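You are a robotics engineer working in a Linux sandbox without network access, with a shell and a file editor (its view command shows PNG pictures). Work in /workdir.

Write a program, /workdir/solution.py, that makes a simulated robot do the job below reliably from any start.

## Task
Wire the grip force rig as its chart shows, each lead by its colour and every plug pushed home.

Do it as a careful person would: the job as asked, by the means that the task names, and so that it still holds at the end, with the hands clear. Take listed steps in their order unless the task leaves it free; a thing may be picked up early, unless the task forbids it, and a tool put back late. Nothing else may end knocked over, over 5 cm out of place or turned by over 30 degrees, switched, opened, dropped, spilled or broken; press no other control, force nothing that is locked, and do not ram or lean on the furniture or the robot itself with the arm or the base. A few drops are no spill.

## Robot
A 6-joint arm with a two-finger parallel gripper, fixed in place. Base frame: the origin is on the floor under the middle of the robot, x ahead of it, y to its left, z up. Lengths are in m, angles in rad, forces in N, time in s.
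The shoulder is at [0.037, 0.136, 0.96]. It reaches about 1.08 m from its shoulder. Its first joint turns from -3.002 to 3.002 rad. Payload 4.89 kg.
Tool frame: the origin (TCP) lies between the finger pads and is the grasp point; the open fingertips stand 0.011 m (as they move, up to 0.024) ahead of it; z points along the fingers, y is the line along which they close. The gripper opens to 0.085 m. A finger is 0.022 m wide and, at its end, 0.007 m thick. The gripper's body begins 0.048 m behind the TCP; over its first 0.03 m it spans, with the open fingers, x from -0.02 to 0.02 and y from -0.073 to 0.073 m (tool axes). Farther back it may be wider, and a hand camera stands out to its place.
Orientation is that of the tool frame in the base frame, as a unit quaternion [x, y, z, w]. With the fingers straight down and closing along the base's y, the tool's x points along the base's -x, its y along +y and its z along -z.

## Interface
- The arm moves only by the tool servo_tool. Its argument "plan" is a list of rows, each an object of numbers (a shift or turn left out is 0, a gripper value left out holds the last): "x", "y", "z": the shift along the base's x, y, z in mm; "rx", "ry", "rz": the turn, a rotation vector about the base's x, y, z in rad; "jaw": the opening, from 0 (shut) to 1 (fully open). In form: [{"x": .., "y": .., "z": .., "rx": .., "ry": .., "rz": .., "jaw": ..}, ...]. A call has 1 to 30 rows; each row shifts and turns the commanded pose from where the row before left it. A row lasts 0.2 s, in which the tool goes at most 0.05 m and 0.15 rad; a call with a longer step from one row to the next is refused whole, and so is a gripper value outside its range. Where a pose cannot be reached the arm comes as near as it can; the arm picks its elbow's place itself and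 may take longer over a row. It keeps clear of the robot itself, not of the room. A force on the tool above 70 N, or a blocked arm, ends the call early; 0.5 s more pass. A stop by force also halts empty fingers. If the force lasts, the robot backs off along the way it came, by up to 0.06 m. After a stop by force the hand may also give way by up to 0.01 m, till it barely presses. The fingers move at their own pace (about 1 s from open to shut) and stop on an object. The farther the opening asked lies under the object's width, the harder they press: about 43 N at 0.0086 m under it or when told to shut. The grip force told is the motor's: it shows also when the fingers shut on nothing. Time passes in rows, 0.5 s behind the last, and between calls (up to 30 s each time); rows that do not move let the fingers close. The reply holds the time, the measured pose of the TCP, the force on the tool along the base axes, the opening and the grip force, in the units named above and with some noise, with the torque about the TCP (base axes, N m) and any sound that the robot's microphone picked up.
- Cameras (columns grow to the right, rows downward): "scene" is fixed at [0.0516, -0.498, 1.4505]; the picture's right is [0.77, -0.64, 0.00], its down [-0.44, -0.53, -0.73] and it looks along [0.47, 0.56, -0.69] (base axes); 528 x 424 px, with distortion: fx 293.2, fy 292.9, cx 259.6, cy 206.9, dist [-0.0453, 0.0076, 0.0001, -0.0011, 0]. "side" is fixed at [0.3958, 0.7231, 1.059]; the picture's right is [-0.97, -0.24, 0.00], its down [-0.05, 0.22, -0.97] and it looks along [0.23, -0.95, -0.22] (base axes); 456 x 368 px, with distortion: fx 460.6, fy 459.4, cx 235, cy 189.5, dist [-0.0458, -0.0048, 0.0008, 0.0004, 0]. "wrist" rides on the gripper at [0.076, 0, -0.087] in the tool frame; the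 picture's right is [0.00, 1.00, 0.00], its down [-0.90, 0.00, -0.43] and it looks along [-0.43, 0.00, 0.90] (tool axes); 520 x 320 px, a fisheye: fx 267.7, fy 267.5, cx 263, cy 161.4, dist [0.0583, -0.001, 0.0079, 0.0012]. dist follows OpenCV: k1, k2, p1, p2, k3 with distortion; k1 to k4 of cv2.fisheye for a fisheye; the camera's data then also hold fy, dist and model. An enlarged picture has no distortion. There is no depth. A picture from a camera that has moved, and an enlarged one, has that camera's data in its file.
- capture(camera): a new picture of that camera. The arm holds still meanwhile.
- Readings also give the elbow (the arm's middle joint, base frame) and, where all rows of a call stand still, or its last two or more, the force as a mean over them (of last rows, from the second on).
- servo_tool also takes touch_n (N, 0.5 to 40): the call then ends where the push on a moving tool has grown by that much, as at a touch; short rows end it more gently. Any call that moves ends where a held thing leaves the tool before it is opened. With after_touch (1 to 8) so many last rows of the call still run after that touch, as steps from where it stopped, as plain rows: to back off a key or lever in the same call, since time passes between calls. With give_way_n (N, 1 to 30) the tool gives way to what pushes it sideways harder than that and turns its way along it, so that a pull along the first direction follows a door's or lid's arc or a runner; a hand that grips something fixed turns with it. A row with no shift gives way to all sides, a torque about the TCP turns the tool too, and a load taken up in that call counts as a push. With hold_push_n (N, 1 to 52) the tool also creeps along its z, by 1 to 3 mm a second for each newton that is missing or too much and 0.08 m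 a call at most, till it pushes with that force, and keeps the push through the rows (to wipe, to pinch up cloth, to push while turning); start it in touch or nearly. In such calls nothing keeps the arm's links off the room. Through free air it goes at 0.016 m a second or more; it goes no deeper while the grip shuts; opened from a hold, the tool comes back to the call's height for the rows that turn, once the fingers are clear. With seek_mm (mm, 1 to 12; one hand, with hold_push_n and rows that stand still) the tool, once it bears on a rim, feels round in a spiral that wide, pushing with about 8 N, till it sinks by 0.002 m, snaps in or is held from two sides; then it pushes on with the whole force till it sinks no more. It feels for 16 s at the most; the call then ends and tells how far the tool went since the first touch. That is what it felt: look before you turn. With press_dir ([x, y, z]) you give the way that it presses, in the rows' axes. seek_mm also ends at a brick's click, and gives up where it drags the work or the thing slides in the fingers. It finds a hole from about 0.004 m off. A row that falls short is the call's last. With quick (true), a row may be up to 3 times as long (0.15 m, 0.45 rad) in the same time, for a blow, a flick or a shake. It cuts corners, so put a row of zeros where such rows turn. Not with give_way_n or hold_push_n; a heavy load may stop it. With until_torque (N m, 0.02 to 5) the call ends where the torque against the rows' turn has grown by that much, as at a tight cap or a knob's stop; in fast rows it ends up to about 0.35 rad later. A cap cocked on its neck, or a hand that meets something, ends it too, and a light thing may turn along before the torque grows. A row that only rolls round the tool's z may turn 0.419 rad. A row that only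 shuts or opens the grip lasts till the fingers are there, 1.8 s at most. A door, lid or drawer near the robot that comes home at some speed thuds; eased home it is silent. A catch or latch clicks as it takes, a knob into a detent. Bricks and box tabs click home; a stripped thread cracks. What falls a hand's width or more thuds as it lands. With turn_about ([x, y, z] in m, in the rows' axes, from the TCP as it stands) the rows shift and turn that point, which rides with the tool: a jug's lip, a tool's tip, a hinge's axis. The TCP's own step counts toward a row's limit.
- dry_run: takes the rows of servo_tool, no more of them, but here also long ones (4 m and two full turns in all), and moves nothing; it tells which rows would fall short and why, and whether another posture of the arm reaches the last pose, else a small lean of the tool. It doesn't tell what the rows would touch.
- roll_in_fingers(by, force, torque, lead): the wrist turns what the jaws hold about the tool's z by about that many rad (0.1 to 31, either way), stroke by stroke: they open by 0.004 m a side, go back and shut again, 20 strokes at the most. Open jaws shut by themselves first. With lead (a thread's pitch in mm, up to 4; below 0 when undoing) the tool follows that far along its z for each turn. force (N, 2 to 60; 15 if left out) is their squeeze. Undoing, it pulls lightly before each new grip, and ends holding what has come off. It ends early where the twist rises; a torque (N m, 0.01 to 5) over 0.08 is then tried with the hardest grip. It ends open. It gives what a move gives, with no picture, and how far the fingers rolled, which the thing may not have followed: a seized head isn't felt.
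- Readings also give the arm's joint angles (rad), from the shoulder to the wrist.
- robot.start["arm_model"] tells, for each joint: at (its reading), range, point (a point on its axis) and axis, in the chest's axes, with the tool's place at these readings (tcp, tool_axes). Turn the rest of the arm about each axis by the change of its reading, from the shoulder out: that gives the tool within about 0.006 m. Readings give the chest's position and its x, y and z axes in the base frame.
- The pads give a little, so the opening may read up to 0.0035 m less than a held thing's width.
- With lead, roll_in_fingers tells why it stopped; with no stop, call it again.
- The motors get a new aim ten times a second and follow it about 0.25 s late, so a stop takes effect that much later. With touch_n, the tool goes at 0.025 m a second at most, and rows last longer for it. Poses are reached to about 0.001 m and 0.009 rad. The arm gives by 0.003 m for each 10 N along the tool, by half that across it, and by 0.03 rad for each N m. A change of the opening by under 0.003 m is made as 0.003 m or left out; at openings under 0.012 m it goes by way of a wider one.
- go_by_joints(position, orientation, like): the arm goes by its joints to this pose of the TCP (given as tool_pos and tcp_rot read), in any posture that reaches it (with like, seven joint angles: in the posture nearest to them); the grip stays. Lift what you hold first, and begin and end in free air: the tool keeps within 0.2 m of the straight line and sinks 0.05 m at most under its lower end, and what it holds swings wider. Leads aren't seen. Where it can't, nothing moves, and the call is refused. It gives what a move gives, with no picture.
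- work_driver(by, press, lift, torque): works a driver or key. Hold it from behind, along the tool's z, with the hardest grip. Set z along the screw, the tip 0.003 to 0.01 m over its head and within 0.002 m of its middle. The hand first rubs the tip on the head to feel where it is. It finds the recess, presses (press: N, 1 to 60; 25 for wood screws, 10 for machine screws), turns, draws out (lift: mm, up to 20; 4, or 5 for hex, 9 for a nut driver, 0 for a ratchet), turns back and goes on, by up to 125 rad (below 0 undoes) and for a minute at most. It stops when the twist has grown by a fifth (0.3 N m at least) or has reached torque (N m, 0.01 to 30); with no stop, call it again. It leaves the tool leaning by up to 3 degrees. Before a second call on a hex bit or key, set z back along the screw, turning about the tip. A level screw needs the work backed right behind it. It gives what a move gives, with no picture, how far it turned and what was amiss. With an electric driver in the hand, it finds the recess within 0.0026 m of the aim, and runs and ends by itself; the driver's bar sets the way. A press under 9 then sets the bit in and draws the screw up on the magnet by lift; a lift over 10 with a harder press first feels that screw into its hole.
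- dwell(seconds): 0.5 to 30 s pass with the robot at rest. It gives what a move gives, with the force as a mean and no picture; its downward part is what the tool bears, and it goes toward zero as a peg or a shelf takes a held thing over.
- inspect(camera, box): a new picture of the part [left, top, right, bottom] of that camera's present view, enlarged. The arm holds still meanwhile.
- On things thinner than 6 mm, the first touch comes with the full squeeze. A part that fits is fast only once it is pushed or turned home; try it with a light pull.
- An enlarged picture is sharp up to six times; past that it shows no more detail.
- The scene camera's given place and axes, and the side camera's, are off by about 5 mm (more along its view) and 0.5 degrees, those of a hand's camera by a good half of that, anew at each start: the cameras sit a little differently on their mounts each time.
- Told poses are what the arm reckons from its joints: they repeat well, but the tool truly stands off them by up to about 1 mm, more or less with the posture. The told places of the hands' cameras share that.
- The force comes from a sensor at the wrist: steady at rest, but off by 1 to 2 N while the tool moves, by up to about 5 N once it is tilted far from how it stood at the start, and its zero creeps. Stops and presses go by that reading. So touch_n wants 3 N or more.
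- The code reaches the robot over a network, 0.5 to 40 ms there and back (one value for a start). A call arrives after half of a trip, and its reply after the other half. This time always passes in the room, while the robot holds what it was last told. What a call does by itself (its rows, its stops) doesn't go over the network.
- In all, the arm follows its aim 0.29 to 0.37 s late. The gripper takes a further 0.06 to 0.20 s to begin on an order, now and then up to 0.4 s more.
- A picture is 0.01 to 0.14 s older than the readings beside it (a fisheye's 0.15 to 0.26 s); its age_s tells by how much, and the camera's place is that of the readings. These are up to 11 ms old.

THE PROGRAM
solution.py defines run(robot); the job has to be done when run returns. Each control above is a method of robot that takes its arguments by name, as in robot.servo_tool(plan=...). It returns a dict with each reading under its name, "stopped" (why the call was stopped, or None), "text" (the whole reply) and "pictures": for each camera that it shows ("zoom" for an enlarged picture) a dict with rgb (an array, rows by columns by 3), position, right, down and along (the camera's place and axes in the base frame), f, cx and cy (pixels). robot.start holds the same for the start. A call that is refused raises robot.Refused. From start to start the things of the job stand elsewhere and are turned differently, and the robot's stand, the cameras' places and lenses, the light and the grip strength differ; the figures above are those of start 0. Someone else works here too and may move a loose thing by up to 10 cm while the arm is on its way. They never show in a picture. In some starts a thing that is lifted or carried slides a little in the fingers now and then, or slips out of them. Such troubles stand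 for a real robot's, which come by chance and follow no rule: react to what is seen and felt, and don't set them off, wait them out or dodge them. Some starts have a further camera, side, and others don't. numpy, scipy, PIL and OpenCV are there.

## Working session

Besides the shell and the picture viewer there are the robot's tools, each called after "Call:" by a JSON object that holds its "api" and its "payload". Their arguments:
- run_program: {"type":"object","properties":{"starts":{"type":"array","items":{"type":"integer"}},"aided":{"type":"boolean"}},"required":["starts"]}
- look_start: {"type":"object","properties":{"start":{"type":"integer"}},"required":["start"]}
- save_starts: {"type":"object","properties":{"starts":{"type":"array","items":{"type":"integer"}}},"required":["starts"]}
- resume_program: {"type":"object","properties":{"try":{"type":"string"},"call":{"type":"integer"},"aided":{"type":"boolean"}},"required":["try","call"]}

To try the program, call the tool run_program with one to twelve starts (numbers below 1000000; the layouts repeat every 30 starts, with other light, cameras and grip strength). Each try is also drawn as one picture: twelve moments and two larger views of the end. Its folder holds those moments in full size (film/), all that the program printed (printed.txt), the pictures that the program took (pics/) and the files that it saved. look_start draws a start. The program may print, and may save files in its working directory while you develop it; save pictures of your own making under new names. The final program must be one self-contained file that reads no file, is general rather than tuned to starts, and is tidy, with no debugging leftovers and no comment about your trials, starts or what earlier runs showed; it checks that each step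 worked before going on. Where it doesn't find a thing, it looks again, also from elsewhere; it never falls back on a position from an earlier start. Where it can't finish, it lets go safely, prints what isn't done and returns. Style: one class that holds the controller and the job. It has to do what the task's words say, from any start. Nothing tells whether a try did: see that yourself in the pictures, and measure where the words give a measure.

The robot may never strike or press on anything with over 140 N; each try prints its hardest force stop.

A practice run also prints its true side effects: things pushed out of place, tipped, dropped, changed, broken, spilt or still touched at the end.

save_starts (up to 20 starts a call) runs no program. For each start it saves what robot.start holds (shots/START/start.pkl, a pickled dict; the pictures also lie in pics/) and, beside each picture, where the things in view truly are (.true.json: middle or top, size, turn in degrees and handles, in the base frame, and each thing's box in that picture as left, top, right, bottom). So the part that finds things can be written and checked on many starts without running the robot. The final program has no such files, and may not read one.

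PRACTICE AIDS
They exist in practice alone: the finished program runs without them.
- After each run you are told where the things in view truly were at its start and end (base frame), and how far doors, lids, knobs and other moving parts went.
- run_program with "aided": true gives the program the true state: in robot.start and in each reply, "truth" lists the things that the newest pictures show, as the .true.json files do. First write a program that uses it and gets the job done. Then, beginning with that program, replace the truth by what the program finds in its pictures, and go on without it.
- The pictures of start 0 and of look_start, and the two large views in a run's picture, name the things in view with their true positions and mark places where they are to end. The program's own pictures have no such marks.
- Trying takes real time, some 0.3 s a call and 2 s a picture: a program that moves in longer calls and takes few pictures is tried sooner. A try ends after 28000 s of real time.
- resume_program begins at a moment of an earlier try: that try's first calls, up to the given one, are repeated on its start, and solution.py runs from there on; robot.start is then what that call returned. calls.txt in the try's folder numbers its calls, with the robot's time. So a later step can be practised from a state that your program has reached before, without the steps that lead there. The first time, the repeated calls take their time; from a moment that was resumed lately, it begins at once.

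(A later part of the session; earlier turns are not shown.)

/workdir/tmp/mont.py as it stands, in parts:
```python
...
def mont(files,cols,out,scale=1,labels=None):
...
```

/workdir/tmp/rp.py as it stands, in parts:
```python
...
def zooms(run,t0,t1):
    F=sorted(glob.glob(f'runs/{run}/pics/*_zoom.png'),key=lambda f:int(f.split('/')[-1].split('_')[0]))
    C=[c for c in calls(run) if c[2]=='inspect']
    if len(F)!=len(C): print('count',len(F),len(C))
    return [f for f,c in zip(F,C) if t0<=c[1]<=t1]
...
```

```bash
cd /workdir && cat src/p2* src/p3*
```

```text
# ---------------------------------------------------------------- leads on the table
# A spot is a place on the table, along the rig and out from its face; an angle is 0 toward the rig, leftward positive.

COLOURS = ("black", "grey", "red", "blue", "yellow")
PLUGS = {   # the body's width and height and the length and width of the pin in front of it
    "barrel": SimpleNamespace(width=0.013, height=0.012, pin=0.0095, pin_width=0.0055),
    "flat": SimpleNamespace(width=0.017, height=0.010, pin=0.009, pin_width=0.012),
    "square": SimpleNamespace(width=0.015, height=0.013, pin=0.013, pin_width=0.012),
    "jack": SimpleNamespace(width=0.012, height=0.012, pin=0.014, pin_width=0.0035)}
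BODY_LENGTH = 0.030
SLEEVE_LENGTH = 0.009
CORD_WIDTH = 0.005
MAP_HEIGHT = 0.009          # top views are drawn on the plane this far over the table
MAP_STEP = 0.001
PLUG_ANGLES = np.radians(np.arange(-180, 180, 3))


def ramp(values, low, high):
    return np.clip((values - low) / (high - low), 0, 1)


def local_median(values):
    """The median over some six centimetres round each pixel, of values that lie near their overall median."""
    middle = np.median(values)
    coarse = cv2.resize(values - middle, None, fx=0.5, fy=0.5, interpolation=cv2.INTER_AREA)
    gain = 120 / np.clip(np.percentile(abs(coarse), 90), 0.2, None)
    coarse = cv2.medianBlur(np.clip(128.5 + gain * coarse, 0, 255).astype(np.uint8), 31).astype(np.float32)
    return middle + (cv2.resize(cv2.GaussianBlur(coarse, (0, 0), 1.5), values.shape[::-1]) - 128) / gain


def tints(image):
    """Lightness, lack of green, and red over blue, as logarithms: shade changes only the first."""
    red, green, blue = np.moveaxis(np.log(image + 4), -1, 0)
    return (red + green + blue) / 3, (red + blue) / 2 - green, red - blue


def colour_shares(image):
    """How much each pixel of a top view looks like each lead colour, judged against the table round it."""
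    channels = tints(cv2.GaussianBlur(image, (0, 0), 0.5))
    grounds = [local_median(channel) for channel in channels]
    light, ungreen, warm = (channel - ground for channel, ground in zip(channels, grounds))
    table = ramp(-grounds[1], 0.04, 0.08)
    red = ramp(ungreen, 0.25, 0.45) * ramp(warm, 0.2, 0.5)
    blue = ramp(-warm, 0.3, 0.6)
    yellow = ramp(warm, 0.45, 0.8) * ramp(-ungreen, -0.05, 0.05)
    plain = ramp(cv2.GaussianBlur(ungreen, (0, 0), 0.5), 0.035, 0.085) * ramp(-abs(warm), -0.3, -0.18)
    black = np.maximum(plain * ramp(-light, 0.15, 0.3), ramp(-light, 0.75, 0.95) * ramp(-abs(warm), -0.3, -0.18))
    grey = plain * ramp(light, -0.3, -0.15)
    return {colour: share * table for colour, share in zip(COLOURS, (black, grey, red, blue, yellow))}


def spots_round(spot, angle, ahead, left):
    """The spots that lie so far ahead and to the left of a spot, for something that points at that angle."""
    ahead, left = np.broadcast_arrays(ahead, left)
    return spot + np.stack([left * -np.cos(angle) - ahead * np.sin(angle),
                            left * np.sin(angle) - ahead * np.cos(angle)], axis=-1)


def sample(top, layer, spots):
    """A layer of a top view at those spots; nought outside it."""
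    cells = (np.asarray(spots) - top.corner) / MAP_STEP
    return map_coordinates(layer, [cells[..., 1], cells[..., 0]], order=1)


def top_view(views, rig, low, high, seated, height=MAP_HEIGHT):
    """The leads on the table between two spots, each part as the view from most nearly above shows it."""
    alongs, outs = span(low[0], high[0], MAP_STEP), span(max(low[1], 0.0), high[1], MAP_STEP)
    spots = np.stack(np.meshgrid(alongs, outs), axis=-1)
    top = SimpleNamespace(corner=spots[0, 0], spots=spots, seen=np.zeros(spots.shape[:2], np.float32),
                          shares={colour: np.zeros(spots.shape[:2], np.float32) for colour in COLOURS})
    nearest = np.full(spots.shape[:2], np.inf)
    for view in views:
        image, inside, clear = rectify(view, on_rig(rig, (0, 0), height), -leftward(rig[3]), -heading(rig[3]),
                                       alongs, outs)
        inside &= clear | view.hand_open
        if not inside.any():
            continue
        image[~inside] = np.median(image[inside], axis=0)
        eye = spot_of(rig, view.position)
        drop = view.position[2] - on_rig(rig, eye, height)[2]
        at_sockets = eye + (spots - eye) * (1 - (SOCKET_HEIGHT - height) / drop)
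        for socket in seated:
            inside &= (abs(at_sockets[..., 0] - SOCKET_AT[socket]) > 0.012) | (at_sockets[..., 1] > 0.036)
        distance = np.where(inside, np.linalg.norm(spots - eye, axis=-1), np.inf)
        better = distance < nearest
        nearest[better] = distance[better]
        for colour, share in colour_shares(image).items():
            top.shares[colour][better] = share[better]
    top.seen[np.isfinite(nearest)] = 1
    top.things = {colour: cv2.morphologyEx(share, cv2.MORPH_OPEN, np.ones((3, 3), np.uint8))
                  for colour, share in top.shares.items()}
    top.clutter = np.maximum.reduce(list(top.things.values()))
    top.bulky = np.maximum.reduce([cv2.morphologyEx(share, cv2.MORPH_OPEN, np.ones((7, 7), np.uint8))
                                   for share in top.shares.values()])
    return top


@lru_cache(maxsize=None)
def plug_templates(kind):
    """For each angle, weights that sum to one on a plug whose body's middle is at their centre."""
    shape, angles = PLUGS[kind], PLUG_ANGLES[:, None, None]
    columns, rows = np.meshgrid(span(-0.034, 0.034, MAP_STEP), span(-0.034, 0.034, MAP_STEP))
    ahead = -rows * np.cos(angles) - columns * np.sin(angles)
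    aside = abs(rows * np.sin(angles) - columns * np.cos(angles))

    def box(rear, front, half_width):
        return np.clip(np.minimum.reduce([ahead - rear, front - ahead, half_width - aside]) / MAP_STEP + 0.5, 0, 1)

    half = BODY_LENGTH / 2
    solid = np.maximum(box(-half, half, shape.width / 2), box(-half - SLEEVE_LENGTH - 0.005, 0, 0.0025))
    unsure = np.maximum(box(0, half + shape.pin, shape.pin_width / 2), box(-0.04, 0, 0.0042))
    empty = box(-half - 0.012, half + shape.pin + 0.003, shape.width / 2 + 0.004) * (1 - solid) * (1 - unsure)
    solid, empty = (part / part.sum(axis=(1, 2), keepdims=True) for part in (solid, empty))
    return (solid - empty).astype(np.float32)


def find_plugs(top, colour, kind):
    """The places where a plug of that colour and kind shows in a top view, the likeliest first."""
    templates, reach = plug_templates(kind), 9
    size = templates.shape[1]
    windows = sliding_window_view(np.pad(top.shares[colour], reach + size // 2), (size, size))
    bulk = cv2.GaussianBlur(top.shares[colour], (0, 0), 4, borderType=cv2.BORDER_CONSTANT)
    found = []
    while bulk.max() > 0.5 and len(found) < 16:
        row, column = np.unravel_index(bulk.argmax(), bulk.shape)
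        cv2.circle(bulk, (int(column), int(row)), 16, 0.0, -1)
        near = windows[row:row + 2 * reach + 1, column:column + 2 * reach + 1]
        scores = np.tensordot(near, templates, axes=([2, 3], [1, 2]))
        down, right, turn = np.unravel_index(scores.argmax(), scores.shape)
        found.append(SimpleNamespace(colour=colour, kind=kind, score=scores.max(), angle=PLUG_ANGLES[turn],
                                     spot=top.spots[row, column] + MAP_STEP * (np.array([right, down]) - reach)))
    plugs = []
    for plug in sorted(found, key=lambda plug: -plug.score):
        if plug.score > 0.5 and all(np.linalg.norm(plug.spot - other.spot) > 0.014 for other in plugs):
            plugs.append(plug)
    return plugs


# ---------------------------------------------------------------- where to take hold and where to lay down

GRIP_BEHIND_FRONT = (0.0205, 0.019, 0.0225, 0.0245)     # grips that keep the hand off the boxes as a plug goes home
GRIP_PLAY = 0.008           # how much wider than a thing the fingers come down
CARRY_HEIGHT = 0.085        # of the TCP over the table
CLEAR_HEIGHT = 0.11         # the fingers pass over the boxes
FREE_HEIGHT = 0.21          # no plugged cord reaches the hand


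def area_in(top, layer, spot, angle, ahead, left):
    """Square millimetres of a layer within two spans ahead of and to the left of a spot."""
    spots = spots_round(spot, angle, span(*ahead, MAP_STEP)[:, None], span(*left, MAP_STEP))
    return sample(top, layer, spots).sum()


def under_fingers(top, layer, spot, angle, width, run_up=0.0):
    inner, outer = width / 2 + 0.002, (width + GRIP_PLAY) / 2 + 0.008
    length = (-FINGER_WIDTH / 2 - 0.001 - run_up, FINGER_WIDTH / 2 + 0.001)
    return max(area_in(top, layer, spot, angle, length, side) for side in ((inner, outer), (-outer, -inner)))


def things_of(top, colours):
    return np.maximum.reduce([np.zeros_like(top.seen)] + [top.things[colour] for colour in colours])


def hand_fits(spot, angle, width, seated):
    """Whether the hand can stand on that spot clear of the boxes and of the plugs in their sockets."""
    half = (width + GRIP_PLAY) / 2
    for deep, wide, plug_out in ((0.022, half + 0.027, BODY_LENGTH + SLEEVE_LENGTH), (0.017, half + 0.043, BODY_LENGTH)):
        hand = spots_round(spot, angle, span(-deep, deep, 0.002)[:, None], span(-wide, wide, 0.002)).reshape(-1, 2)
        by_plug = (abs(hand[:, :1] - SOCKET_AT[list(seated)]) < 0.01).any(axis=1)
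        if np.any(hand[:, 1] < np.where(by_plug, plug_out + 0.002, 0.002)):
            return False
    return True


def run_up_to(top, hanging, spot, angle, width, seated):
    """How far behind a spot the fingers must come down to slide in under hanging cords; None if they cannot."""
    half = (width + GRIP_PLAY) / 2 + 0.009
    for run_up in span(0, 0.08, 0.005):
        landing = spots_round(spot, angle, -run_up, 0)
        if not hand_fits(landing, angle, width, seated) or under_fingers(top, top.bulky, spot, angle, width, run_up) > 12:
            return None
        if area_in(top, hanging, landing, angle, (-0.015, 0.016), (-half, half)) < 12:
            return run_up
    return None


def way_back_is_free(top, hanging, spot, angle, width, start, end, seated):
    half = (width + GRIP_PLAY) / 2 + 0.009
    return (hand_fits(spots_round(spot, angle, -end, 0), angle, width, seated)
            and area_in(top, hanging, spot, angle, (-end - 0.015, -start), (-half, half)) < 12)


def body_grip(top, plug, seated, hung):
    """A grip on the plug's body that will do for pushing it home, or None.

    Cords of the hung colours hang in the air from their sockets; the others lie on the table.
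    """
    width, others = PLUGS[plug.kind].width, set(COLOURS) - {plug.colour}
    hanging, lying = things_of(top, others & hung), things_of(top, others - hung)
    if area_in(top, lying, plug.spot, plug.angle, (-0.018, 0.012), (0.001 - width / 2, width / 2 - 0.001)) > 30:
        return None
    lying, grips = np.maximum(lying, top.things[plug.colour]), []
    for behind in GRIP_BEHIND_FRONT:
        spot = spots_round(plug.spot, plug.angle, BODY_LENGTH / 2 - behind, 0)
        run_up = run_up_to(top, hanging, spot, plug.angle, width, seated)
        if run_up is not None:
            over_front = min(area_in(top, hanging, spot, plug.angle, (0, 0.034), side)
                             for side in ((width / 2 + 0.002, width / 2 + 0.007), (-width / 2 - 0.007, -width / 2 - 0.002)))
            further = 0.028 * (run_up > 0 or over_front > 10)
            further *= way_back_is_free(top, hanging, spot, plug.angle, width, run_up, run_up + further, seated)
            grips.append(SimpleNamespace(spot=spot, angle=plug.angle, width=width, to_plug=behind - BODY_LENGTH / 2,
                                         crowded=under_fingers(top, lying, spot, plug.angle, width) > 10,
                                         run_up=run_up, back_out=run_up + further))
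    return min(grips, key=lambda grip: (grip.crowded, grip.run_up > 0), default=None)


def cord_course(top, plug):
    """Spots along the cord from the plug on, each with the angle back toward the plug."""
    spot, angle, course = spots_round(plug.spot, plug.angle, -BODY_LENGTH / 2 - SLEEVE_LENGTH, 0), plug.angle, []
    bends = np.linspace(-0.4, 0.4, 17)
    for _ in range(30):
        fits = [sample(top, top.shares[plug.colour], spots_round(spot, angle + bend, -span(0.003, 0.016, 0.001), 0))
                .mean() - 0.15 * abs(bend) for bend in bends]
        if max(fits) < 0.15:
            break
        angle = angle + bends[np.argmax(fits)]
        spot = spots_round(spot, angle, -0.005, 0)
        course.append((spot, angle))
    return course


def cord_grips(top, plug, seated, hung):
    """Free places on the cord by which the plug can be drawn out, the nearest to it first."""
    foreign, grips = things_of(top, set(COLOURS) - {plug.colour}), []
    hanging = things_of(top, hung - {plug.colour})
    for spot, angle in cord_course(top, plug)[2:]:
        on_cord = area_in(top, top.shares[plug.colour], spot, angle, (-0.008, 0.008), (-0.002, 0.002)) > 40
        in_the_way = (under_fingers(top, top.clutter, spot, angle, CORD_WIDTH + 0.002)
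                      + area_in(top, foreign, spot, angle, (-0.013, 0.013), (-0.005, 0.005)))
        if on_cord and in_the_way < 12 and hand_fits(spot, angle, CORD_WIDTH, seated):
            back_out = 0.03 * way_back_is_free(top, hanging, spot, angle, CORD_WIDTH, 0, 0.03, seated)
            grips.append(SimpleNamespace(spot=spot, angle=angle, width=CORD_WIDTH, crowded=False, run_up=0.0,
                                         back_out=back_out, to_plug=np.linalg.norm(plug.spot - spot)))
    return grips


def free_spot(top, plug, anchors):
    """An open spot near a plug to lay it on, within its cord's reach of the anchors."""
    mess = np.maximum(things_of(top, set(COLOURS) - {plug.colour}), 0.2 * top.things[plug.colour])
    mess = cv2.blur(np.maximum(mess, 1 - top.seen), (60, 84))
    way = top.spots - plug.spot
    cost = np.sqrt(np.maximum(mess, 0)) + np.linalg.norm(way, axis=-1) + 2 * np.maximum(0.03 - way[..., 1], 0)
    cost += (top.spots[..., 1] < 0.095) | (top.spots[..., 1] > 0.2)
    for anchor in anchors:
        cost += np.linalg.norm(top.spots - anchor, axis=-1) > 0.23
    return top.spots[np.unravel_index(cost.argmin(), cost.shape)]


def unbroken(top, plugs):
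    """Whether a lead shows in one piece between its plugs, so that no other lies across it."""
    mask = cv2.dilate((top.shares[plugs[0].colour] > 0.5).astype(np.uint8), np.ones((2, 2), np.uint8))
    pieces = cv2.connectedComponents(mask)[1]
    cells = [np.round((plug.spot - top.corner) / MAP_STEP).astype(int) for plug in plugs]
    return len({pieces[row, column] for column, row in np.clip(cells, 0, np.array(mask.shape[::-1]) - 1)}) == 1
```

```bash
cd /workdir && cat src/p4* src/c1*
```

```text
# ---------------------------------------------------------------- a plug in the fingers

TOP_LENGTH = 0.0285         # of the body's top, from the bright bevel at its rear to its front
MOST_PUSH = 52.0
ARM_STIFFNESS = 3300.0      # N for each m, along the push


def standing_out(view, rig, socket, colour):
    """How far a plug stands out from its socket, in a view from over it; None if no plug of that colour is there."""
    shape, mouth = PLUGS[SOCKET_KIND[socket]], np.array([SOCKET_AT[socket], 0.0])
    top = top_view([view], rig, mouth - 0.05, mouth + (0.05, 0.085), (), SOCKET_HEIGHT + shape.height / 2 - 0.001)
    share, flank = top.shares[colour], shape.width / 2 - 0.001
    outs = span(0.018, 0.048, 0.0002)
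    flanks = sample(top, share, spots_round(mouth, 0, -outs[:, None], np.array([-flank, flank])))
    flanks = cv2.blur(flanks.mean(axis=1, keepdims=True), (1, 5)).ravel()
    if area_in(top, share, mouth, 0, (-0.038, -0.02), (-0.002, 0.002)) < 50 or flanks[:35].mean() < 0.3:
        return None
    return outs[35 + np.argmax(flanks[35:] < flanks[:35].mean() / 2)] - BODY_LENGTH


def held_edges(view, top_middle, yaw, shape):
    """How far ahead of their expected middle the rear bevel and the front of a held plug's top show."""
    step = 0.0001
    aheads = span(-0.024, 0.024, step)
    image, _, _ = rectify(view, top_middle, leftward(yaw), heading(yaw),
                          span(-shape.width / 2 + 0.002, shape.width / 2 - 0.002, 0.0002), aheads)
    slope = np.gradient(cv2.GaussianBlur(np.log(image + 12), (0, 0), 2.5), axis=0) / (step * 1000)
    dimming = -np.percentile(slope.max(axis=2) + slope.min(axis=2), 65, axis=1) / 2
    change = np.linalg.norm(slope, axis=2).mean(axis=1)
    rear = np.argmax(np.where(aheads < -0.005, dimming, 0))
    front = np.argmax(np.where(abs(aheads - aheads[rear] - TOP_LENGTH) < 0.0045, change, 0))
    return aheads[rear], aheads[front], dimming[rear], change[front]


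class RigWirer:
    """Moves the arm, keeps what has been found out about the rig, and does the job."""

    def __init__(self, robot):
        self.robot = robot
        self.mount_error = np.zeros(6)
        self.rig = None
        self.sightings = []
        self.wiring = None
        self.seated = set()
        self.setbacks = {colour: [] for colour in COLOURS}
        self.take_reading(robot.start)
        self.roll_limit = robot.start["arm_model"]["range"][-1][1] - 0.06
        self.lens = {key: value for key, value in robot.start["pictures"]["wrist"].items() if key != "rgb"}
        self.picture_size = np.array(robot.start["pictures"]["wrist"]["rgb"].shape[1::-1])
        self.camera_offset = self.turn.inv().apply(self.lens["position"] - self.position)
        self.camera_axes = self.turn.inv().apply([self.lens[axis] for axis in ("right", "down", "along")])

    # ------------------------------------------------------------ the arm

    def take_reading(self, reply):
        self.reading = reply
        self.position = np.array(reply["tool_pos"], float)
        self.turn = Rotation.from_quat(reply["tcp_rot"])
        self.force = np.array(reply.get("mean force", reply["wrist_force"]), float)
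        self.opening = reply["grip_width"]
        _, across, fingers = self.turn.as_matrix().T
        self.arm_yaw = reply["joint angles"][0]
        unwound = self.arm_yaw - reply["joint angles"][-1]
        self.yaw = unwound + wrap(np.arctan2(-across[0], across[1]) - unwound)
        self.pitch = np.arctan2(fingers @ heading(self.yaw), -fingers[2])

    def servo(self, rows, **options):
        self.take_reading(self.robot.servo_tool(plan=rows, **options))
        return self.reading["stopped"]

    def travel(self, *poses, step=0.035, opening=None, **options):
        """Goes through the poses (place, yaw, pitch) in straight lines; returns why it stopped early, or None."""
        rows, pose, turn = [], np.array([*self.position, self.yaw, self.pitch]), self.turn
        for place, yaw, pitch in poses:
            change = np.array([*place, yaw, pitch]) - pose
            count = int(max(np.linalg.norm(change[:3]) / step, np.linalg.norm(change[3:]) / 0.12)) + 1
            for _ in range(count):
                pose, last_turn = pose + change / count, turn
                turn = hand_turn(*pose[3:])
                rows.append(servo_row(change[:3] / count, (turn * last_turn.inv()).as_rotvec(), opening))
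        rows += [servo_row()] * 2
        for first in range(0, len(rows), 30):
            stopped = self.servo(rows[first:first + 30], **options)
            if stopped:
                return stopped
        return None

    def settle(self, place, yaw):
        """Trims the measured pose to the one asked, as closely as the arm will."""
        for _ in range(3):
            askew = (hand_turn(yaw) * self.turn.inv()).magnitude()
            if np.linalg.norm(place - self.position) < 0.0004 and askew < 0.007:
                break
            self.travel((place, yaw, 0))

    def set_opening(self, opening):
        self.servo([servo_row(opening=opening)] + [servo_row()] * 3)

    def creep(self, *stops, limit=4):
        """Goes slowly through the stops (place, yaw) with the fingers down, and no further than a light touch."""
        return self.travel(*[(place, yaw, 0) for place, yaw in stops], step=0.005, touch_n=limit)

    def above(self, height):
        """The point straight over or under the TCP at that height over the table."""
        return on_rig(self.rig, spot_of(self.rig, self.position), height)

    def rise(self):
        """Goes straight up out of the cords' reach; a cord that has caught on the hand is given slack and shed."""
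        for out, swing in ((0.0, 0.0), (0.16, 0.0), (0.0, 1.2), (0.0, -1.2), (0.12, 0.0)):
            if self.position[2] > self.above(FREE_HEIGHT - 0.005)[2] or not self.creep((self.above(FREE_HEIGHT), self.yaw)):
                return
            self.log('HOOKED', self.position, self.force)
            along = spot_of(self.rig, self.position)[0]
            self.creep((self.above(CLEAR_HEIGHT), self.yaw),
                       (on_rig(self.rig, (along, out), CLEAR_HEIGHT), self.rig[3] + swing), limit=7)
        raise JobError("a cord is caught on the hand")

    def hand_yaw(self, angle):
        """The yaw for an angle on the table, within the wrist's range."""
        return self.arm_yaw + np.clip(wrap(self.rig[3] + angle - self.arm_yaw), -self.roll_limit, self.roll_limit)

    # ------------------------------------------------------------ the hand's camera

    def camera_pose(self, place, yaw, pitch):
        """The tool's pose that puts the camera at that place."""
        return place - hand_turn(yaw, pitch).apply(self.camera_offset), yaw, pitch

    def look_at(self, point, radius, hand_open=False):
        """An enlarged view of what lies within the radius of a point, placed by the arm's own reading."""
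        eye = {"position": self.position + self.turn.apply(self.camera_offset)}
        axes = dict(zip(("right", "down", "along"), self.turn.apply(self.camera_axes)))
        view = as_view({**self.lens, **axes, **eye}, self.mount_error)
        middle = np.clip(project(view, point), 8, self.picture_size - 8)
        half = view.focal[0] * np.arctan(radius / np.linalg.norm(point - view.position))
        half = np.minimum(half, np.minimum(middle, self.picture_size - middle))
        box = [int(round(edge)) for edge in (*(middle - half), *(middle + half))]
        picture = self.robot.inspect(camera="wrist", box=box)["pictures"]["zoom"]
        return as_view({**picture, **eye}, self.mount_error, hand_open)

    # ------------------------------------------------------------ the rig and its chart

    def find_rig(self):
        """Looks over the table from one stand after another till the rig is found and measured."""
        glimpses = []
        for bearing, reach, height, pitch in ((0.2, 0.42, 1.16, 0.6), (-0.35, 0.48, 1.12, 0.6), (-0.1, 0.4, 1.2, 0.6),
                                              (-0.6, 0.4, 1.2, 0.6), (-0.2, 0.3, 1.25, 0.7), (0.7, 0.35, 1.2, 0.7)):
            self.travel(self.camera_pose(reach * heading(bearing) + height * UP, 0.4 * bearing - 0.1, pitch),
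                        opening=FULL_OPENING)
            view = as_view(self.robot.capture(camera="wrist")["pictures"]["wrist"], self.mount_error)
            glimpses += [(view, row) for row in any_marker_rows(view.rgb)[:1]]
            if len(glimpses) >= 2 and glimpses[-1][0] is view:
                rough = rig_from_markers(glimpses[-2:])
                if rough is not None and self.measure_rig(rough):
                    return
        raise JobError("the rig was not found")

    def measure_rig(self, rough):
        """Sights the sockets from several sides, which also shows how the camera sits on the hand."""
        self.rig, self.sightings = rough, []
        for along, swing, pitch, distance in ((0.35, 0.0, 0.6, 0.36), (0.6, 0.0, 0.45, 0.24), (0.55, -0.45, 0.3, 0.24),
                                              (0.36, 0.45, 0.3, 0.24), (0.22, -0.45, 0.3, 0.24), (0.1, 0.0, 0.45, 0.24)):
            target, yaw = on_rig(self.rig, (along, 0), SOCKET_HEIGHT), self.rig[3] + swing
            slope = pitch + 0.36
            eye = target + distance * (np.cos(slope) * UP - np.sin(slope) * heading(yaw))
            self.travel(self.camera_pose(eye, yaw, pitch))
            view = self.look_at(target, 0.55 * distance)
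            pixels = sight_sockets(view, self.rig, 0.012 if self.sightings else 0.035)
            if len(pixels) >= 2:
                self.sightings.append((view.picture, pixels))
                self.rig, self.mount_error, misfit = fit_rig(self.sightings, self.rig)
        if len(self.sightings) >= 4 and misfit < 0.001:
            return True
        self.rig, self.mount_error = None, np.zeros(6)
        return False

    def read_chart(self):
        """Reads which colour goes to which socket off the chart behind the rig."""
        for along, out, height in ((0.36, 0.2, 0.32), (0.2, 0.25, 0.3), (0.52, 0.25, 0.3), (0.36, 0.32, 0.36)):
            self.travel(self.camera_pose(on_rig(self.rig, (along, out), height), self.rig[3], 1.0),
                        opening=FULL_OPENING)
            wide = self.look_at(on_rig(self.rig, (along, -0.35), 0.19), 0.36)
            for row in any_marker_rows(wide.rgb):
                ray = np.array([*(0.6 * row[0].at + 0.4 * row[2].at - wide.centre) / wide.focal, 1.0]) @ wide.axes
                spread = np.linalg.norm(row[2].at - row[0].at) / wide.focal[0]
                near = self.look_at(wide.position + ray, 0.85 * spread)
                for enlarged in any_marker_rows(near.rgb):
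                    self.wiring = chart_wiring(near.rgb, enlarged)
                    if self.wiring:
                        return
        raise JobError("the chart could not be read")

    def feel_table(self):
        """Touches a bare spot of the table, which fixes the heights that the pictures leave in doubt."""
        for _ in range(3):
            top = self.survey()
            room = cv2.distanceTransform(((top.clutter < 0.3) & (top.seen > 0)).astype(np.uint8), cv2.DIST_L2, 3)
            room[(top.spots[..., 1] < 0.06) | (top.spots[..., 1] > 0.2)] = 0
            merit = np.minimum(room * MAP_STEP, 0.04) - 0.02 * abs(top.spots[..., 0] - SOCKET_AT.mean())
            spot = top.spots[np.unravel_index(merit.argmax(), merit.shape)]
            self.travel((on_rig(self.rig, spot, CLEAR_HEIGHT), self.rig[3], 0),
                        (on_rig(self.rig, spot, FINGER_REACH + 0.025), self.rig[3], 0), opening=0.022)
            touched = self.creep((on_rig(self.rig, spot, FINGER_REACH - 0.012), self.rig[3]))
            table = self.position[2] - FINGER_REACH
            self.rise()
            if touched and abs(table + SOCKET_HEIGHT - self.rig[2]) < 0.009:
                self.rig[2] = table + SOCKET_HEIGHT
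                self.rig, self.mount_error, _ = fit_rig(self.sightings, self.rig, 0.0002)
                return
        raise JobError("the table was not felt where the rig stands")

    # ------------------------------------------------------------ finding the leads

    def survey(self, shift=(0.0, 0.0)):
        """A top view of the whole table in front of the rig."""
        stands = np.array([(0.05, 0.18), (0.35, 0.18), (0.65, 0.18)]) + shift
        views = []
        for stand in stands[::1 if spot_of(self.rig, self.position)[0] < 0.35 else -1]:
            self.travel(self.camera_pose(on_rig(self.rig, stand, 0.42), self.rig[3], -0.08), opening=FULL_OPENING)
            views.append(self.look_at(on_rig(self.rig, stand, 0), 0.22))
        return top_view(views, self.rig, (-0.15 + shift[0], 0), (0.85 + shift[0], 0.32), self.seated)

    def look_closely(self, plug):
        """The plug and what lies round it, seen from straight over it; no plug if it is no longer there."""
        behind = spots_round(plug.spot, plug.angle, -0.02, 0)
        eye = on_rig(self.rig, behind, 0.215)
        self.travel(self.camera_pose(eye, self.rig[3] + np.clip(plug.angle, -1.5, 1.5), -0.12), opening=FULL_OPENING)
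        if abs(plug.angle) > 1.5:
            self.travel(self.camera_pose(eye, self.hand_yaw(plug.angle), -0.12))
        view = self.look_at(on_rig(self.rig, spots_round(behind, plug.angle, 0.012, 0), 0), 0.085, hand_open=True)
        top = top_view([view], self.rig, behind - 0.11, behind + 0.11, self.seated)
        near = [seen for seen in find_plugs(top, plug.colour, plug.kind)
                if np.linalg.norm(seen.spot - plug.spot) < 0.025]
        return (near[0] if near else None), top
```

```bash
cd /workdir && cat src/c2* src/d1*
```

```text
    # ------------------------------------------------------------ handling a plug

    def take_hold(self, grip):
        """Comes down round a plug or cord and shuts the fingers; False if they met something or hold amiss."""
        yaw, landing = self.hand_yaw(grip.angle), spots_round(grip.spot, grip.angle, -grip.run_up, 0)
        over_cords, over_table = FINGER_REACH + 0.005, FINGER_REACH + 0.0015
        ready = on_rig(self.rig, landing, FINGER_REACH + 0.05)
        self.travel((on_rig(self.rig, landing, CLEAR_HEIGHT), yaw, 0), opening=grip.width + GRIP_PLAY)
        self.travel((ready, yaw, 0), step=0.02)
        self.settle(ready, yaw)
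        way = [(landing, over_cords), (grip.spot, over_cords)] if grip.run_up else []
        way.append((grip.spot, over_cords if grip.crowded else over_table))
        if self.creep(*[(on_rig(self.rig, *stop), yaw) for stop in way]):
            short = self.position - on_rig(self.rig, grip.spot, over_table)
            if short[2] > 0.0045 or np.linalg.norm(short[:2]) > 0.003:
                return False
            self.travel((self.position + 0.0007 * UP, yaw, 0))
        self.set_opening(0)
        return -0.003 < self.opening - grip.width < 0.0018

    def let_go(self, back_out=0.0):
        self.set_opening(self.opening + GRIP_PLAY + 0.002)
        self.back_away(back_out)
        self.rise()

    def back_away(self, distance):
        """Goes backward, low, from under whatever crosses the plug; returns why it stopped early, or None."""
        lifted = self.position + 0.004 * UP
        return distance and self.creep((lifted, self.yaw), (lifted - distance * heading(self.yaw), self.yaw), limit=5)

    def lay_down(self, grip, spot):
        """Takes what is held to a spot and leaves the plug there, pointing at the rig."""
        over = on_rig(self.rig, spots_round(spot, 0, -grip.to_plug, 0), CARRY_HEIGHT)
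        if self.opening > 0.002:
            self.creep((self.above(CARRY_HEIGHT), self.yaw), (over, self.rig[3]), limit=6)
        if self.opening > 0.002:
            self.creep((self.above(FINGER_REACH + 0.002), self.yaw))
        self.let_go()

    def plug_in_view(self, shape, front, below):
        """Where a plug shows, expected with its front so far ahead of the TCP and its axis so far below it.

        Returns how far ahead its front is, and by how much its top looks too long: a sign of tilt or of height.
        """
        in_hand = np.array([BODY_LENGTH / 2 - front, 0, below - shape.height / 2])
        view = self.look_at(self.position + self.turn.apply(in_hand), 0.03)
        rear, fore, s1, s2 = held_edges(view, self.position + self.turn.apply(in_hand), self.yaw, shape)
        self.note(view, shape, front, below, rear, fore, s1, s2)
        return front + rear + TOP_LENGTH - BODY_LENGTH / 2, fore - rear - TOP_LENGTH

    def carry_in(self, grip, socket):
        """Carries the held plug to its socket and pushes it home; False if it is not home, held or not."""
        kind, yaw = SOCKET_KIND[socket], self.rig[3]
        shape, ahead, mouth = PLUGS[kind], heading(yaw), socket_places(self.rig)[socket]
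        below = self.position[2] - self.above(shape.height / 2)[2]
        if self.back_away(grip.back_out):
            self.log('back stop', self.opening, self.force)
            return False
        front, askew = self.plug_in_view(shape, grip.to_plug + BODY_LENGTH / 2, below)
        if not (-0.0014 < askew < 0.0009 and 0.017 < front < 0.03):
            self.log('askew', askew, front)
            return False
        home = mouth - front * ahead + below * UP
        stand_off = home - (shape.pin + 0.016) * ahead
        way_in = on_rig(self.rig, spot_of(self.rig, stand_off - 0.015 * ahead), CARRY_HEIGHT)
        if self.creep((self.above(CARRY_HEIGHT), self.yaw), (way_in, yaw), (stand_off, yaw), limit=6):
            self.log('carry stop', self.opening, self.force, self.reading['stopped'][:100])
            return False
        self.settle(stand_off, yaw)
        slip = self.plug_in_view(shape, front, below)[0] - front
        if abs(slip) > 0.0012:
            self.log('slip', slip)
            return False
        hole = hole_middle(self.look_at(mouth, 0.025), mouth, yaw, kind, 0.0025)
        self.log('hole', None if hole is None else ((hole - mouth) * 1000).round(1))
        if hole is not None:
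            home += leftward(yaw) * ((hole - mouth) @ leftward(yaw))
        self.settle(home - (shape.pin + 0.003) * ahead, yaw)
        return self.push_home(shape, home)

    def push_home(self, shape, home):
        """Pushes the held plug on till it has snapped in and stopped; draws it back if it will not go."""
        ahead = heading(self.rig[3])
        self.servo([servo_row()] * 3)
        start, rest = self.position, self.force
        self.servo([servo_row(0.002 * ahead)] * 8, touch_n=5)
        snapped, sought, gap, L = False, False, np.inf, []
        for _ in range(30):
            self.servo([servo_row(0.002 * ahead)] + [servo_row()] * 2)
            last_gap, gap, push = gap, (home - self.position) @ ahead, (rest - self.force) @ ahead
            snapped |= "snap" in self.reading["text"]
            L.append(f'{gap*1000:.1f}/{push:.0f}' + '!' * ("snap" in self.reading["text"]))
            if push > MOST_PUSH or gap < -0.006 or (snapped and last_gap - gap < 0.0004):
                break
            if gap > shape.pin - 0.002 and push > 12:
                if sought:
                    break
                sought = True
                self.ease_off(rest)
                self.servo([servo_row()] * 2, hold_push_n=12, seek_mm=4, press_dir=ahead.tolist())
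                snapped |= "snap" in self.reading["text"]
                L.append('seek ' + self.reading['text'][-250:])
        self.log('push', ' '.join(L), (self.force - rest).round(), round(self.pitch, 3))
        self.ease_off(rest)
        if gap < (0.003 if snapped else 0.0):
            return True
        self.travel((self.position - (shape.pin + 0.012 - gap) * ahead, self.yaw, 0), step=0.003)
        return False

    def ease_off(self, rest):
        """Lets the push on a plug die away."""
        ahead = heading(self.rig[3])
        for _ in range(5):
            push = (rest - self.force) @ ahead
            if push < 3:
                break
            self.servo([servo_row(-(push - 1) / ARM_STIFFNESS * ahead)] + [servo_row()] * 2)

    def check_sockets(self):
        """How far the plug in each socket stands out from home; None where its plug does not show."""
        stands = {}
        for group in ((0,), (1,), (2, 3), (4, 5), (6,), (7, 8), (9,)):
            spot = (SOCKET_AT[list(group)].mean(), 0.035)
            self.travel(self.camera_pose(on_rig(self.rig, spot, 0.3), self.rig[3], -0.15), opening=FULL_OPENING)
            view = self.look_at(on_rig(self.rig, spot, SOCKET_HEIGHT), 0.075, hand_open=True)
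            self.D.append(dict(check=view.picture, group=group, rig=self.rig, err=self.mount_error))
            stands.update({socket: standing_out(view, self.rig, socket, self.wiring[socket]) for socket in group})
        return stands

    # ------------------------------------------------------------ the job

    def sockets_of(self, colour):
        return [socket for socket, wired in enumerate(self.wiring) if wired == colour]

    def hung(self):
        return {self.wiring[socket] for socket in self.seated}

    def next_move(self, top):
        """The loose plug to take next, and its socket.

        A lead that is begun is finished first; then come leads that lie on top, and those close to the rig.
        """
        moves = []
        for colour in COLOURS:
            sockets = [socket for socket in self.sockets_of(colour) if socket not in self.seated]
            plugs = find_plugs(top, colour, SOCKET_KIND[sockets[0]])[:len(sockets)] if sockets else []
            if not plugs or len(plugs) < len(sockets):
                continue
            plugs.sort(key=lambda plug: plug.spot[0])
            blocked = [body_grip(top, plug, self.seated, self.hung()) is None for plug in plugs]
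            near_rig = [plug.spot[1] < 0.065 for plug in plugs]
            rank = (5 * len(sockets) + 3 * (len(self.setbacks[colour]) // 3) + (not unbroken(top, plugs))
                    + 2 * sum(np.greater(blocked, near_rig)) - 1.5 * any(near_rig) + 0.01 * sockets[0])
            for plug, socket, hard, near in zip(plugs, sockets, blocked, near_rig):
                way = np.linalg.norm(plug.spot - (SOCKET_AT[socket], 0.03))
                moves.append((rank, not near, hard, way, plug, socket))
        return min(moves, key=lambda move: move[:4])[4:] if moves else (None, None)

    def work_on(self, table, plug, socket):
        """One go at a plug: puts it home if it can be taken as it lies, else lays it where it can.

        Returns the setback that was met, or None if the plug is home.
        """
        anchors = [(SOCKET_AT[end], 0.04) for end in self.sockets_of(plug.colour) if end in self.seated]
        setbacks = self.setbacks[plug.colour]
        plug, top = self.look_closely(plug)
        if plug is None:
            return "moved away"
        grip = body_grip(top, plug, self.seated, self.hung())
        self.log('plug', plug.colour, socket, plug.spot.round(3), round(np.degrees(plug.angle)), round(plug.score, 2), grip and (int(grip.crowded), int(grip.run_up*1000), int(grip.back_out*1000)))
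        self.top(top)
        if grip is None or setbacks[-2:] == ["missed"] * 2:
            grips = (cord_grips(top, plug, self.seated, self.hung())
                     or cord_grips(table, plug, self.seated, self.hung()))
            if not grips:
                return "out of reach"
            grip = grips[4 * setbacks.count("cord missed") % len(grips)]
            self.log('cord', round(grip.to_plug, 3), grip.back_out)
        elif setbacks[-1:] == ["missed"]:
            grip.crowded = True
        by_cord = grip.width == CORD_WIDTH
        if not self.take_hold(grip):
            self.log('missed', self.opening, self.position, bool(self.reading['stopped']))
            self.let_go(grip.run_up)
            return "cord missed" if by_cord else "missed"
        if by_cord:
            self.back_away(grip.back_out)
        elif self.carry_in(grip, socket):
            self.let_go()
            return None
        spot = free_spot(table, plug, anchors)
        self.log('lay', spot.round(3))
        self.lay_down(grip, spot)
        return "laid elsewhere"

    def wire(self):
        for _ in range(22):
            if len(self.seated) == len(SOCKET_AT):
                break
            table = self.survey()
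            self.top(table)
            plug, socket = self.next_move(table)
            if plug is None:
                raise JobError('no plug')
            setback = self.work_on(table, plug, socket)
            if setback:
                self.log('SETBACK', setback)
                self.setbacks[plug.colour].append(setback)
            else:
                self.seated.add(socket)
                self.setbacks[plug.colour].clear()
        self.log('check', [None if v is None else round(v * 1000, 1) for v in self.check_sockets().values()])


import pickle, traceback
class Dev(RigWirer):
    D = []
    n = 0
    def log(self, *a, **k):
        with open('log.txt', 'a') as f: print(round(self.reading.get('time_s',0)), *a, file=f)
        self.D.append(dict(log=a, **k))
    def top(self, top):
        C=dict(black=(0,0,0),grey=(255,0,255),red=(0,0,255),blue=(255,0,0),yellow=(0,200,255))
        o=np.full(top.seen.shape+(3,),255.)*(0.8+0.2*top.seen[...,None])
        for c in C: o+=top.shares[c][...,None]*(np.array(C[c])-255.)
        self.n+=1; cv2.imwrite(f"top{round(self.reading.get('time_s',0)):04d}.png",np.clip(o,0,255).astype(np.uint8))
    def note(self, view, shape, front, below, rear, fore, s1, s2):
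        T=[t for t in (self.robot.truth or []) if 'plug' in t['name']]
        t=min(T,key=lambda t:np.linalg.norm(t['centre']-self.position)) if T else None
        e=t and (self.turn.inv().apply(t['centre']-self.position)*1000).round(1).tolist()+[t['tilt']]
        self.log(f'  see {front*1e3:.1f} {below*1e3:.1f}: {rear*1e3:.1f} L{(fore-rear)*1e3:.1f} {s1:.1f} {s2:.1f}',e)
        self.D.append(dict(pic=view.picture,shape=shape,front=front,below=below,pos=self.position,quat=self.turn.as_quat(),err=self.mount_error,rig=self.rig,truth=t,time=self.reading.get('time_s',0)))
    stops = ''
    def servo(self, rows, **o):
        r = super().servo(rows, **o)
        for l in self.reading['text'].split('\n'):
            if l.startswith('stops so far') and l != self.stops: self.stops = l; self.log('FORCE', l, o, self.position)
            if l.startswith('heard') and l != 'heard: snap': self.log(l)
        return r
class Spy:
    def __init__(s, r): s.r=r; s.start=r.start; s.Refused=r.Refused; s.truth=None
    def __getattr__(s, n):
        def f(**k):
            x=getattr(s.r,n)(**k); s.truth=x.get('truth'); return x
        return f
def run(robot):
    w=Dev(Spy(robot))
    try:
        w.find_rig(); w.read_chart(); w.feel_table()
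        w.log(''.join(c[-1] for c in w.wiring),w.rig.round(4))
        w.wire()
    except Exception: w.log(traceback.format_exc()[-500:])
    print(sorted(w.seated))
    pickle.dump(w.D,open('data.pkl','wb'))
```

Call:
{"api": "run_program", "payload": {"starts": [0,11], "aided": true}}

```text
start 0: the program ran to its end; ended at 727 s after 432 calls; force stops 0; side effects: none; picture: runs/013_start0/film.png
truly, at the start (base frame, m): black lead middle [0.592, 0.166, 0.743]; black plug middle [0.677, 0.227, 0.746], turned -83.0 degrees; black plug middle [0.689, 0.127, 0.746], turned -83.0 degrees; grey lead middle [0.518, -0.044, 0.743]; grey plug middle [0.614, -0.004, 0.745], turned -96.0 degrees; grey plug middle [0.603, -0.103, 0.745], turned -96.0 degrees; red lead middle [0.607, -0.057, 0.749]; red plug middle [0.683, 0.009, 0.746], turned -76.0 degrees; red plug middle [0.708, -0.088, 0.746], turned -76.0 degrees; blue lead middle [0.57, -0.202, 0.743]; blue plug middle [0.663, -0.15, 0.746], turned -89.0 degrees; blue plug middle [0.665, -0.25, 0.746], turned -89.0 degrees; yellow lead middle [0.512, -0.352, 0.743]; yellow plug middle [0.599, -0.292, 0.746], turned -84.0 degrees; yellow plug middle [0.61, -0.392, 0.746], turned -84.0 degrees
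truly, at the end (base frame, m): black lead middle [0.676, 0.11, 0.765]; black plug middle [0.75, 0.215, 0.778], turned -89.0 degrees; black plug middle [0.75, 0.0, 0.778], turned -91.0 degrees; grey lead middle [0.664, 0.028, 0.766]; grey plug middle [0.75, 0.105, 0.778], turned -90.0 degrees; grey plug middle [0.75, -0.05, 0.778], turned -90.0 degrees; red lead middle [0.668, -0.168, 0.766]; red plug middle [0.752, -0.1, 0.778], turned -90.0 degrees; red plug middle [0.752, -0.245, 0.778], turned -90.0 degrees; blue lead middle [0.67, -0.242, 0.762]; blue plug middle [0.752, -0.15, 0.778], turned -89.0 degrees; blue plug middle [0.752, -0.335, 0.778], turned -90.0 degrees; yellow lead middle [0.66, -0.436, 0.763]; yellow plug middle [0.752, -0.389, 0.778], turned -90.0 degrees; yellow plug middle [0.752, -0.482, 0.778], turned -90.0 degrees; wiring chart middle [0.992, -0.212, 0.873], turned -95.0 degrees
[0, 1, 2, 3, 4, 5, 6, 7, 8, 9]

start 11: the program ran to its end; ended at 981 s after 550 calls; force stops 0; side effects: none; picture: runs/013_start11/film.png
truly, at the start (base frame, m): black lead middle [0.699, 0.063, 0.743]; black plug middle [0.742, 0.158, 0.746], turned -53.0 degrees; black plug middle [0.802, 0.078, 0.746], turned -53.0 degrees; grey lead middle [0.688, -0.078, 0.744]; grey plug middle [0.78, -0.03, 0.745], turned -91.0 degrees; grey plug middle [0.778, -0.13, 0.745], turned -91.0 degrees; red lead middle [0.737, -0.142, 0.743]; red plug middle [0.822, -0.078, 0.746], turned -81.0 degrees; red plug middle [0.838, -0.177, 0.746], turned -81.0 degrees; blue lead middle [0.72, -0.252, 0.743]; blue plug middle [0.82, -0.217, 0.746], turned -99.0 degrees; blue plug middle [0.804, -0.316, 0.746], turned -99.0 degrees; yellow lead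 middle [0.729, -0.492, 0.743]; yellow plug middle [0.807, -0.42, 0.746], turned -75.0 degrees; yellow plug middle [0.833, -0.517, 0.746], turned -75.0 degrees
truly, at the end (base frame, m): black lead middle [0.775, 0.108, 0.769]; black plug middle [0.85, 0.215, 0.778], turned -89.0 degrees; black plug middle [0.85, 0.0, 0.779], turned -90.0 degrees; grey lead middle [0.754, -0.104, 0.753]; grey plug middle [0.85, -0.05, 0.778], turned -90.0 degrees; grey plug middle [0.835, -0.174, 0.746], turned -95.0 degrees; red lead middle [0.819, -0.186, 0.759]; red plug middle [0.852, -0.1, 0.778], turned -90.0 degrees; red plug middle [0.852, -0.245, 0.778], turned -90.0 degrees; blue lead middle [0.773, -0.243, 0.759]; blue plug middle [0.852, -0.15, 0.778], turned -90.0 degrees; blue plug middle [0.852, -0.335, 0.778], turned -91.0 degrees; yellow lead middle [0.76, -0.436, 0.763]; yellow plug middle [0.852, -0.389, 0.778], turned -90.0 degrees; yellow plug middle [0.852, -0.482, 0.778], turned -90.0 degrees; wiring chart middle [1.157, -0.071, 0.873], turned -100.0 degrees
[0, 2, 3, 4, 5, 6, 7, 8, 9]
```

```bash
cd /workdir; grep -v -e ' hole' -e see runs/013_start0/log.txt | cut -c1-220; echo; grep -v -e ' hole' -e see runs/013_start11/log.txt | cut -c1-220
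```

```text
47 kykydedeww [0.7639 0.215  0.7788 0.0013]
60 plug red 6 [0.303 0.058] 15 0.91 (0, 0, 0)
100 push 6.9/1 5.4/4 4.8/7 3.7/11 2.7/14 -0.5/10! -1.2/13 -1.3/20 [-20.   1.   1.] -0.014
123 plug red 4 [0.263 0.092] 57 0.92 (0, 0, 0)
162 push 3.7/2 3.3/8 0.8/9 -0.9/9! -1.5/12 -1.6/20 [-20.   1.   4.] -0.016
188 plug black 0 [-0.012  0.087] 6 0.92 (0, 0, 0)
225 push 5.4/2 4.4/4 2.9/7 1.1/9 -0.6/9! -1.8/10 -1.8/18 [-18.  -3.   2.] -0.012
250 plug black 2 [0.088 0.073] -3 0.91 (0, 0, 0)
293 push 5.1/3 5.0/9 3.9/12 3.3/16 2.6/20 -0.4/17! -1.7/20 -1.8/25 [-25.  -1.   5.] -0.02
318 plug grey 3 [0.318 0.16 ] -6 0.93 (0, 0, 0)
353 push 3.2/-0 2.9/8 1.4/9 -0.5/9! -1.6/12 -1.6/16 [-16.   0.   2.] -0.012
379 plug grey 1 [0.139 0.094] 30 0.87 (0, 35, 63)
427 push 6.6/2 5.3/7 4.8/10 3.4/15 3.3/21 -0.2/19 -2.0/14! -2.1/20 [-20.   0.   2.] -0.022
452 plug blue 5 [0.365 0.103] 0 0.95 (0, 0, 0)
487 push 7.1/1 5.6/4 5.2/7 3.7/11 2.7/14 -0.6/13! -1.1/15 -1.4/19 [-19.   0.   3.] -0.014
513 plug blue 7 [0.465 0.098] -21 0.94 (0, 35, 63)
563 push 9.7/3 8.3/4 6.3/4 5.2/7 4.2/11 2.7/13 -0.4/13! -0.8/15 [-15.   1.   0.] -0.008
588 plug yellow 9 [0.607 0.156] 6 0.95 (0, 0, 0)
631 push 8.6/2 7.2/6 5.8/6 5.0/9 3.9/15 3.6/17 2.8/21 -0.7/16! -1.1/20 [-20.   3.   1.] -0.02
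656 plug yellow 8 [0.514 0.158] 72 0.94 (0, 0, 0)
699 push 9.8/2 8.6/4 6.9/4 5.4/5 4.3/10 3.5/12 0.7/12 -1.1/12! -1.1/18 [-18.  -0.   0.] -0.014
727 check [np.float64(-2.2), np.float64(-1.6), np.float64(-2.2), np.float64(-1.6), np.float64(-1.6), np.float64(-1.2), np.float64(-1.6), np.float64(-0.4), np.float64(-0.4), np.float64(-0.4)]

50 kykydedeww [8.644e-01 2.162e-01 7.789e-01 6.000e-04]
62 plug black 2 [0.136 0.062] 39 0.91 (0, 0, 0)
83 slip 0.0030000000000000027
83 lay [0.121 0.126]
105 SETBACK laid elsewhere
116 plug blue 7 [0.531 0.062] -9 0.95 (0, 0, 0)
152 push 8.9/2 7.4/5 5.6/6 4.4/10 3.2/12 1.1/13 -0.9/11! -1.0/16 [-16.  -1.   1.] -0.012
176 plug blue 5 [0.434 0.045] 6 0.95 (0, 0, 0)
214 push 8.9/2 7.1/4 5.3/5 4.7/9 3.2/12 2.1/15 -0.5/13! -1.2/19 -1.6/23 [-23.  -1.   4.] -0.016
239 plug yellow 9 [0.731 0.034] 15 0.81 (1, 0, 0)
272 push 4.1/2 3.6/7 1.9/9 0.3/10! -1.3/12 -1.4/20 [-20.   2.   3.] -0.01
293 plug yellow 8 [0.634 0.06 ] -9 0.93 (0, 0, 0)
326 push 4.8/3 4.2/8 3.1/11 0.3/11! -1.1/11 -1.3/19 [-19.   2.   3.] -0.014
348 plug red 4 [0.293 0.044] 9 0.93 (0, 0, 0)
382 push 7.4/2 5.8/4 4.7/8 3.9/11 2.8/13 -0.3/11! -1.0/16 -1.1/23 [-23.  -1.   3.] -0.018
405 plug red 6 [0.392 0.032] 9 0.86 None
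405 cord 0.039 0.0
416 lay [0.432 0.174]
441 SETBACK laid elsewhere
454 plug red 6 [0.475 0.161] -24 0.93 (0, 0, 0)
466 askew -0.004399999999999998 0.027500000000000004
466 lay [0.409 0.194]
486 SETBACK laid elsewhere
499 plug red 6 [0.414 0.177] -21 0.84 (0, 0, 0)
511 askew -0.002100000000000001 0.026800000000000004
511 lay [0.455 0.2  ]
531 heard: thud
531 SETBACK laid elsewhere
544 plug red 6 [0.49  0.212] -66 0.9 (0, 0, 0)
585 push 5.1/3 4.4/7 2.9/10 2.8/17 0.5/15 -0.0/19 -2.3/18 -4.1/19! -4.3/26 [-26.   0.   0.] -0.014
608 plug black 0 [0.055 0.124] -6 0.92 (0, 0, 0)
644 push 4.1/-1 4.0/6 3.1/12 0.4/10 -1.2/12! -1.3/18 [-18.  -2.   2.] -0.018
668 plug black 2 [0.128 0.112] -39 0.91 (0, 0, 0)
707 push 4.0/3 3.5/8 2.7/11 0.4/12 -0.8/13! -0.9/20 [-20.  -1.   3.] -0.018
732 plug grey 3 [0.246 0.082] 12 0.9 (0, 0, 0)
767 push 6.6/3 5.7/9 5.1/14 3.9/16 2.5/20 2.5/25 2.4/30 -1.4/25! -1.4/31 [-31.   0.   6.] -0.02
792 plug grey 1 [0.387 0.081] -21 0.75 (0, 50, 78)
810 missed 0.0035 [ 0.7779 -0.1692  0.7658] False
824 SETBACK missed
839 SETBACK moved away
857 SETBACK moved away
875 SETBACK moved away
894 SETBACK moved away
912 SETBACK moved away
930 SETBACK moved away
948 SETBACK moved away
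967 SETBACK moved away
981 check [np.float64(-1.8), None, np.float64(-1.8), np.float64(-1.4), np.float64(-1.4), None, np.float64(-0.6), np.float64(-0.6), np.float64(-5.0), np.float64(-5.0)]
```

```bash
cd /workdir && ls runs/013_start11/ | tr '\n' ' '; cat tmp/rp.py tmp/mont.py; grep -A3 -e '^7[89]' runs/013_start11/log.txt | head -20
```

```text
calls.txt data.pkl film film.png log.txt pics printed.txt solution.py top0058.png top0062.png top0113.png top0116.png top0171.png top0176.png top0234.png top0239.png top0287.png top0293.png top0344.png top0348.png top0401.png top0405.png top0449.png top0454.png top0495.png top0499.png top0539.png top0544.png top0604.png top0608.png top0663.png top0668.png top0727.png top0732.png top0788.png top0792.png top0833.png top0849.png top0867.png top0885.png top0904.png top0922.png top0940.png top0958.png import sys,glob,json,pickle;sys.path.insert(0,'/workdir/tmp')
from mont import *
from lib import *
np.set_printoptions(precision=3,suppress=True,linewidth=170)
def pic(f):
    d=json.load(open(f[:-4]+'.json')); d['rgb']=cv2.imread(f)[...,::-1].copy(); return d
def calls(run):
    return [(int(l.split()[0]),float(l.split()[1]),l.split()[3]) for l in open(f'runs/{run}/calls.txt')]
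def zooms(run,t0,t1):
    F=sorted(glob.glob(f'runs/{run}/pics/*_zoom.png'),key=lambda f:int(f.split('/')[-1].split('_')[0]))
    C=[c for c in calls(run) if c[2]=='inspect']
    if len(F)!=len(C): print('count',len(F),len(C))
    return [f for f,c in zip(F,C) if t0<=c[1]<=t1]
def data(run): return pickle.load(open(f'runs/{run}/data.pkl','rb'))
import cv2,numpy as np,sys
def mont(files,cols,out,scale=1,labels=None):
    ims=[cv2.imread(f) if isinstance(f,str) else f for f in files]
    ims=[cv2.resize(i,None,fx=scale,fy=scale,interpolation=cv2.INTER_CUBIC if scale>1 else cv2.INTER_AREA) for i in ims]
    h=max(i.shape[0] for i in ims);w=max(i.shape[1] for i in ims)
    rows=(len(ims)+cols-1)//cols
    M=np.zeros((rows*h,cols*w,3),np.uint8)
    for k,i in enumerate(ims):
        r,c=divmod(k,cols)
        M[r*h:r*h+i.shape[0],c*w:c*w+i.shape[1]]=i
        if labels: cv2.putText(M,str(labels[k]),(c*w+4,r*h+18),0,0.6,(0,255,255),2)
    cv2.imwrite(out,M)
792 plug grey 1 [0.387 0.081] -21 0.75 (0, 50, 78)
810 missed 0.0035 [ 0.7779 -0.1692  0.7658] False
824 SETBACK missed
839 SETBACK moved away
```

```bash
cd /workdir && python -c "
import sys;sys.path.insert(0,'tmp')
from rp import *
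r='013_start11'
z=zooms(r,785,840);print(z)
mont([f'runs/{r}/top0058.png',f'runs/{r}/top0727.png',f'runs/{r}/top0788.png',f'runs/{r}/top0833.png'],1,'tmp/a.png')
mont([z[-5],z[-1],z[-3]],3,'tmp/b.png')
"
```

```text
['runs/013_start11/pics/500_zoom.png', 'runs/013_start11/pics/503_zoom.png', 'runs/013_start11/pics/505_zoom.png', 'runs/013_start11/pics/518_zoom.png', 'runs/013_start11/pics/521_zoom.png', 'runs/013_start11/pics/523_zoom.png', 'runs/013_start11/pics/526_zoom.png']
```

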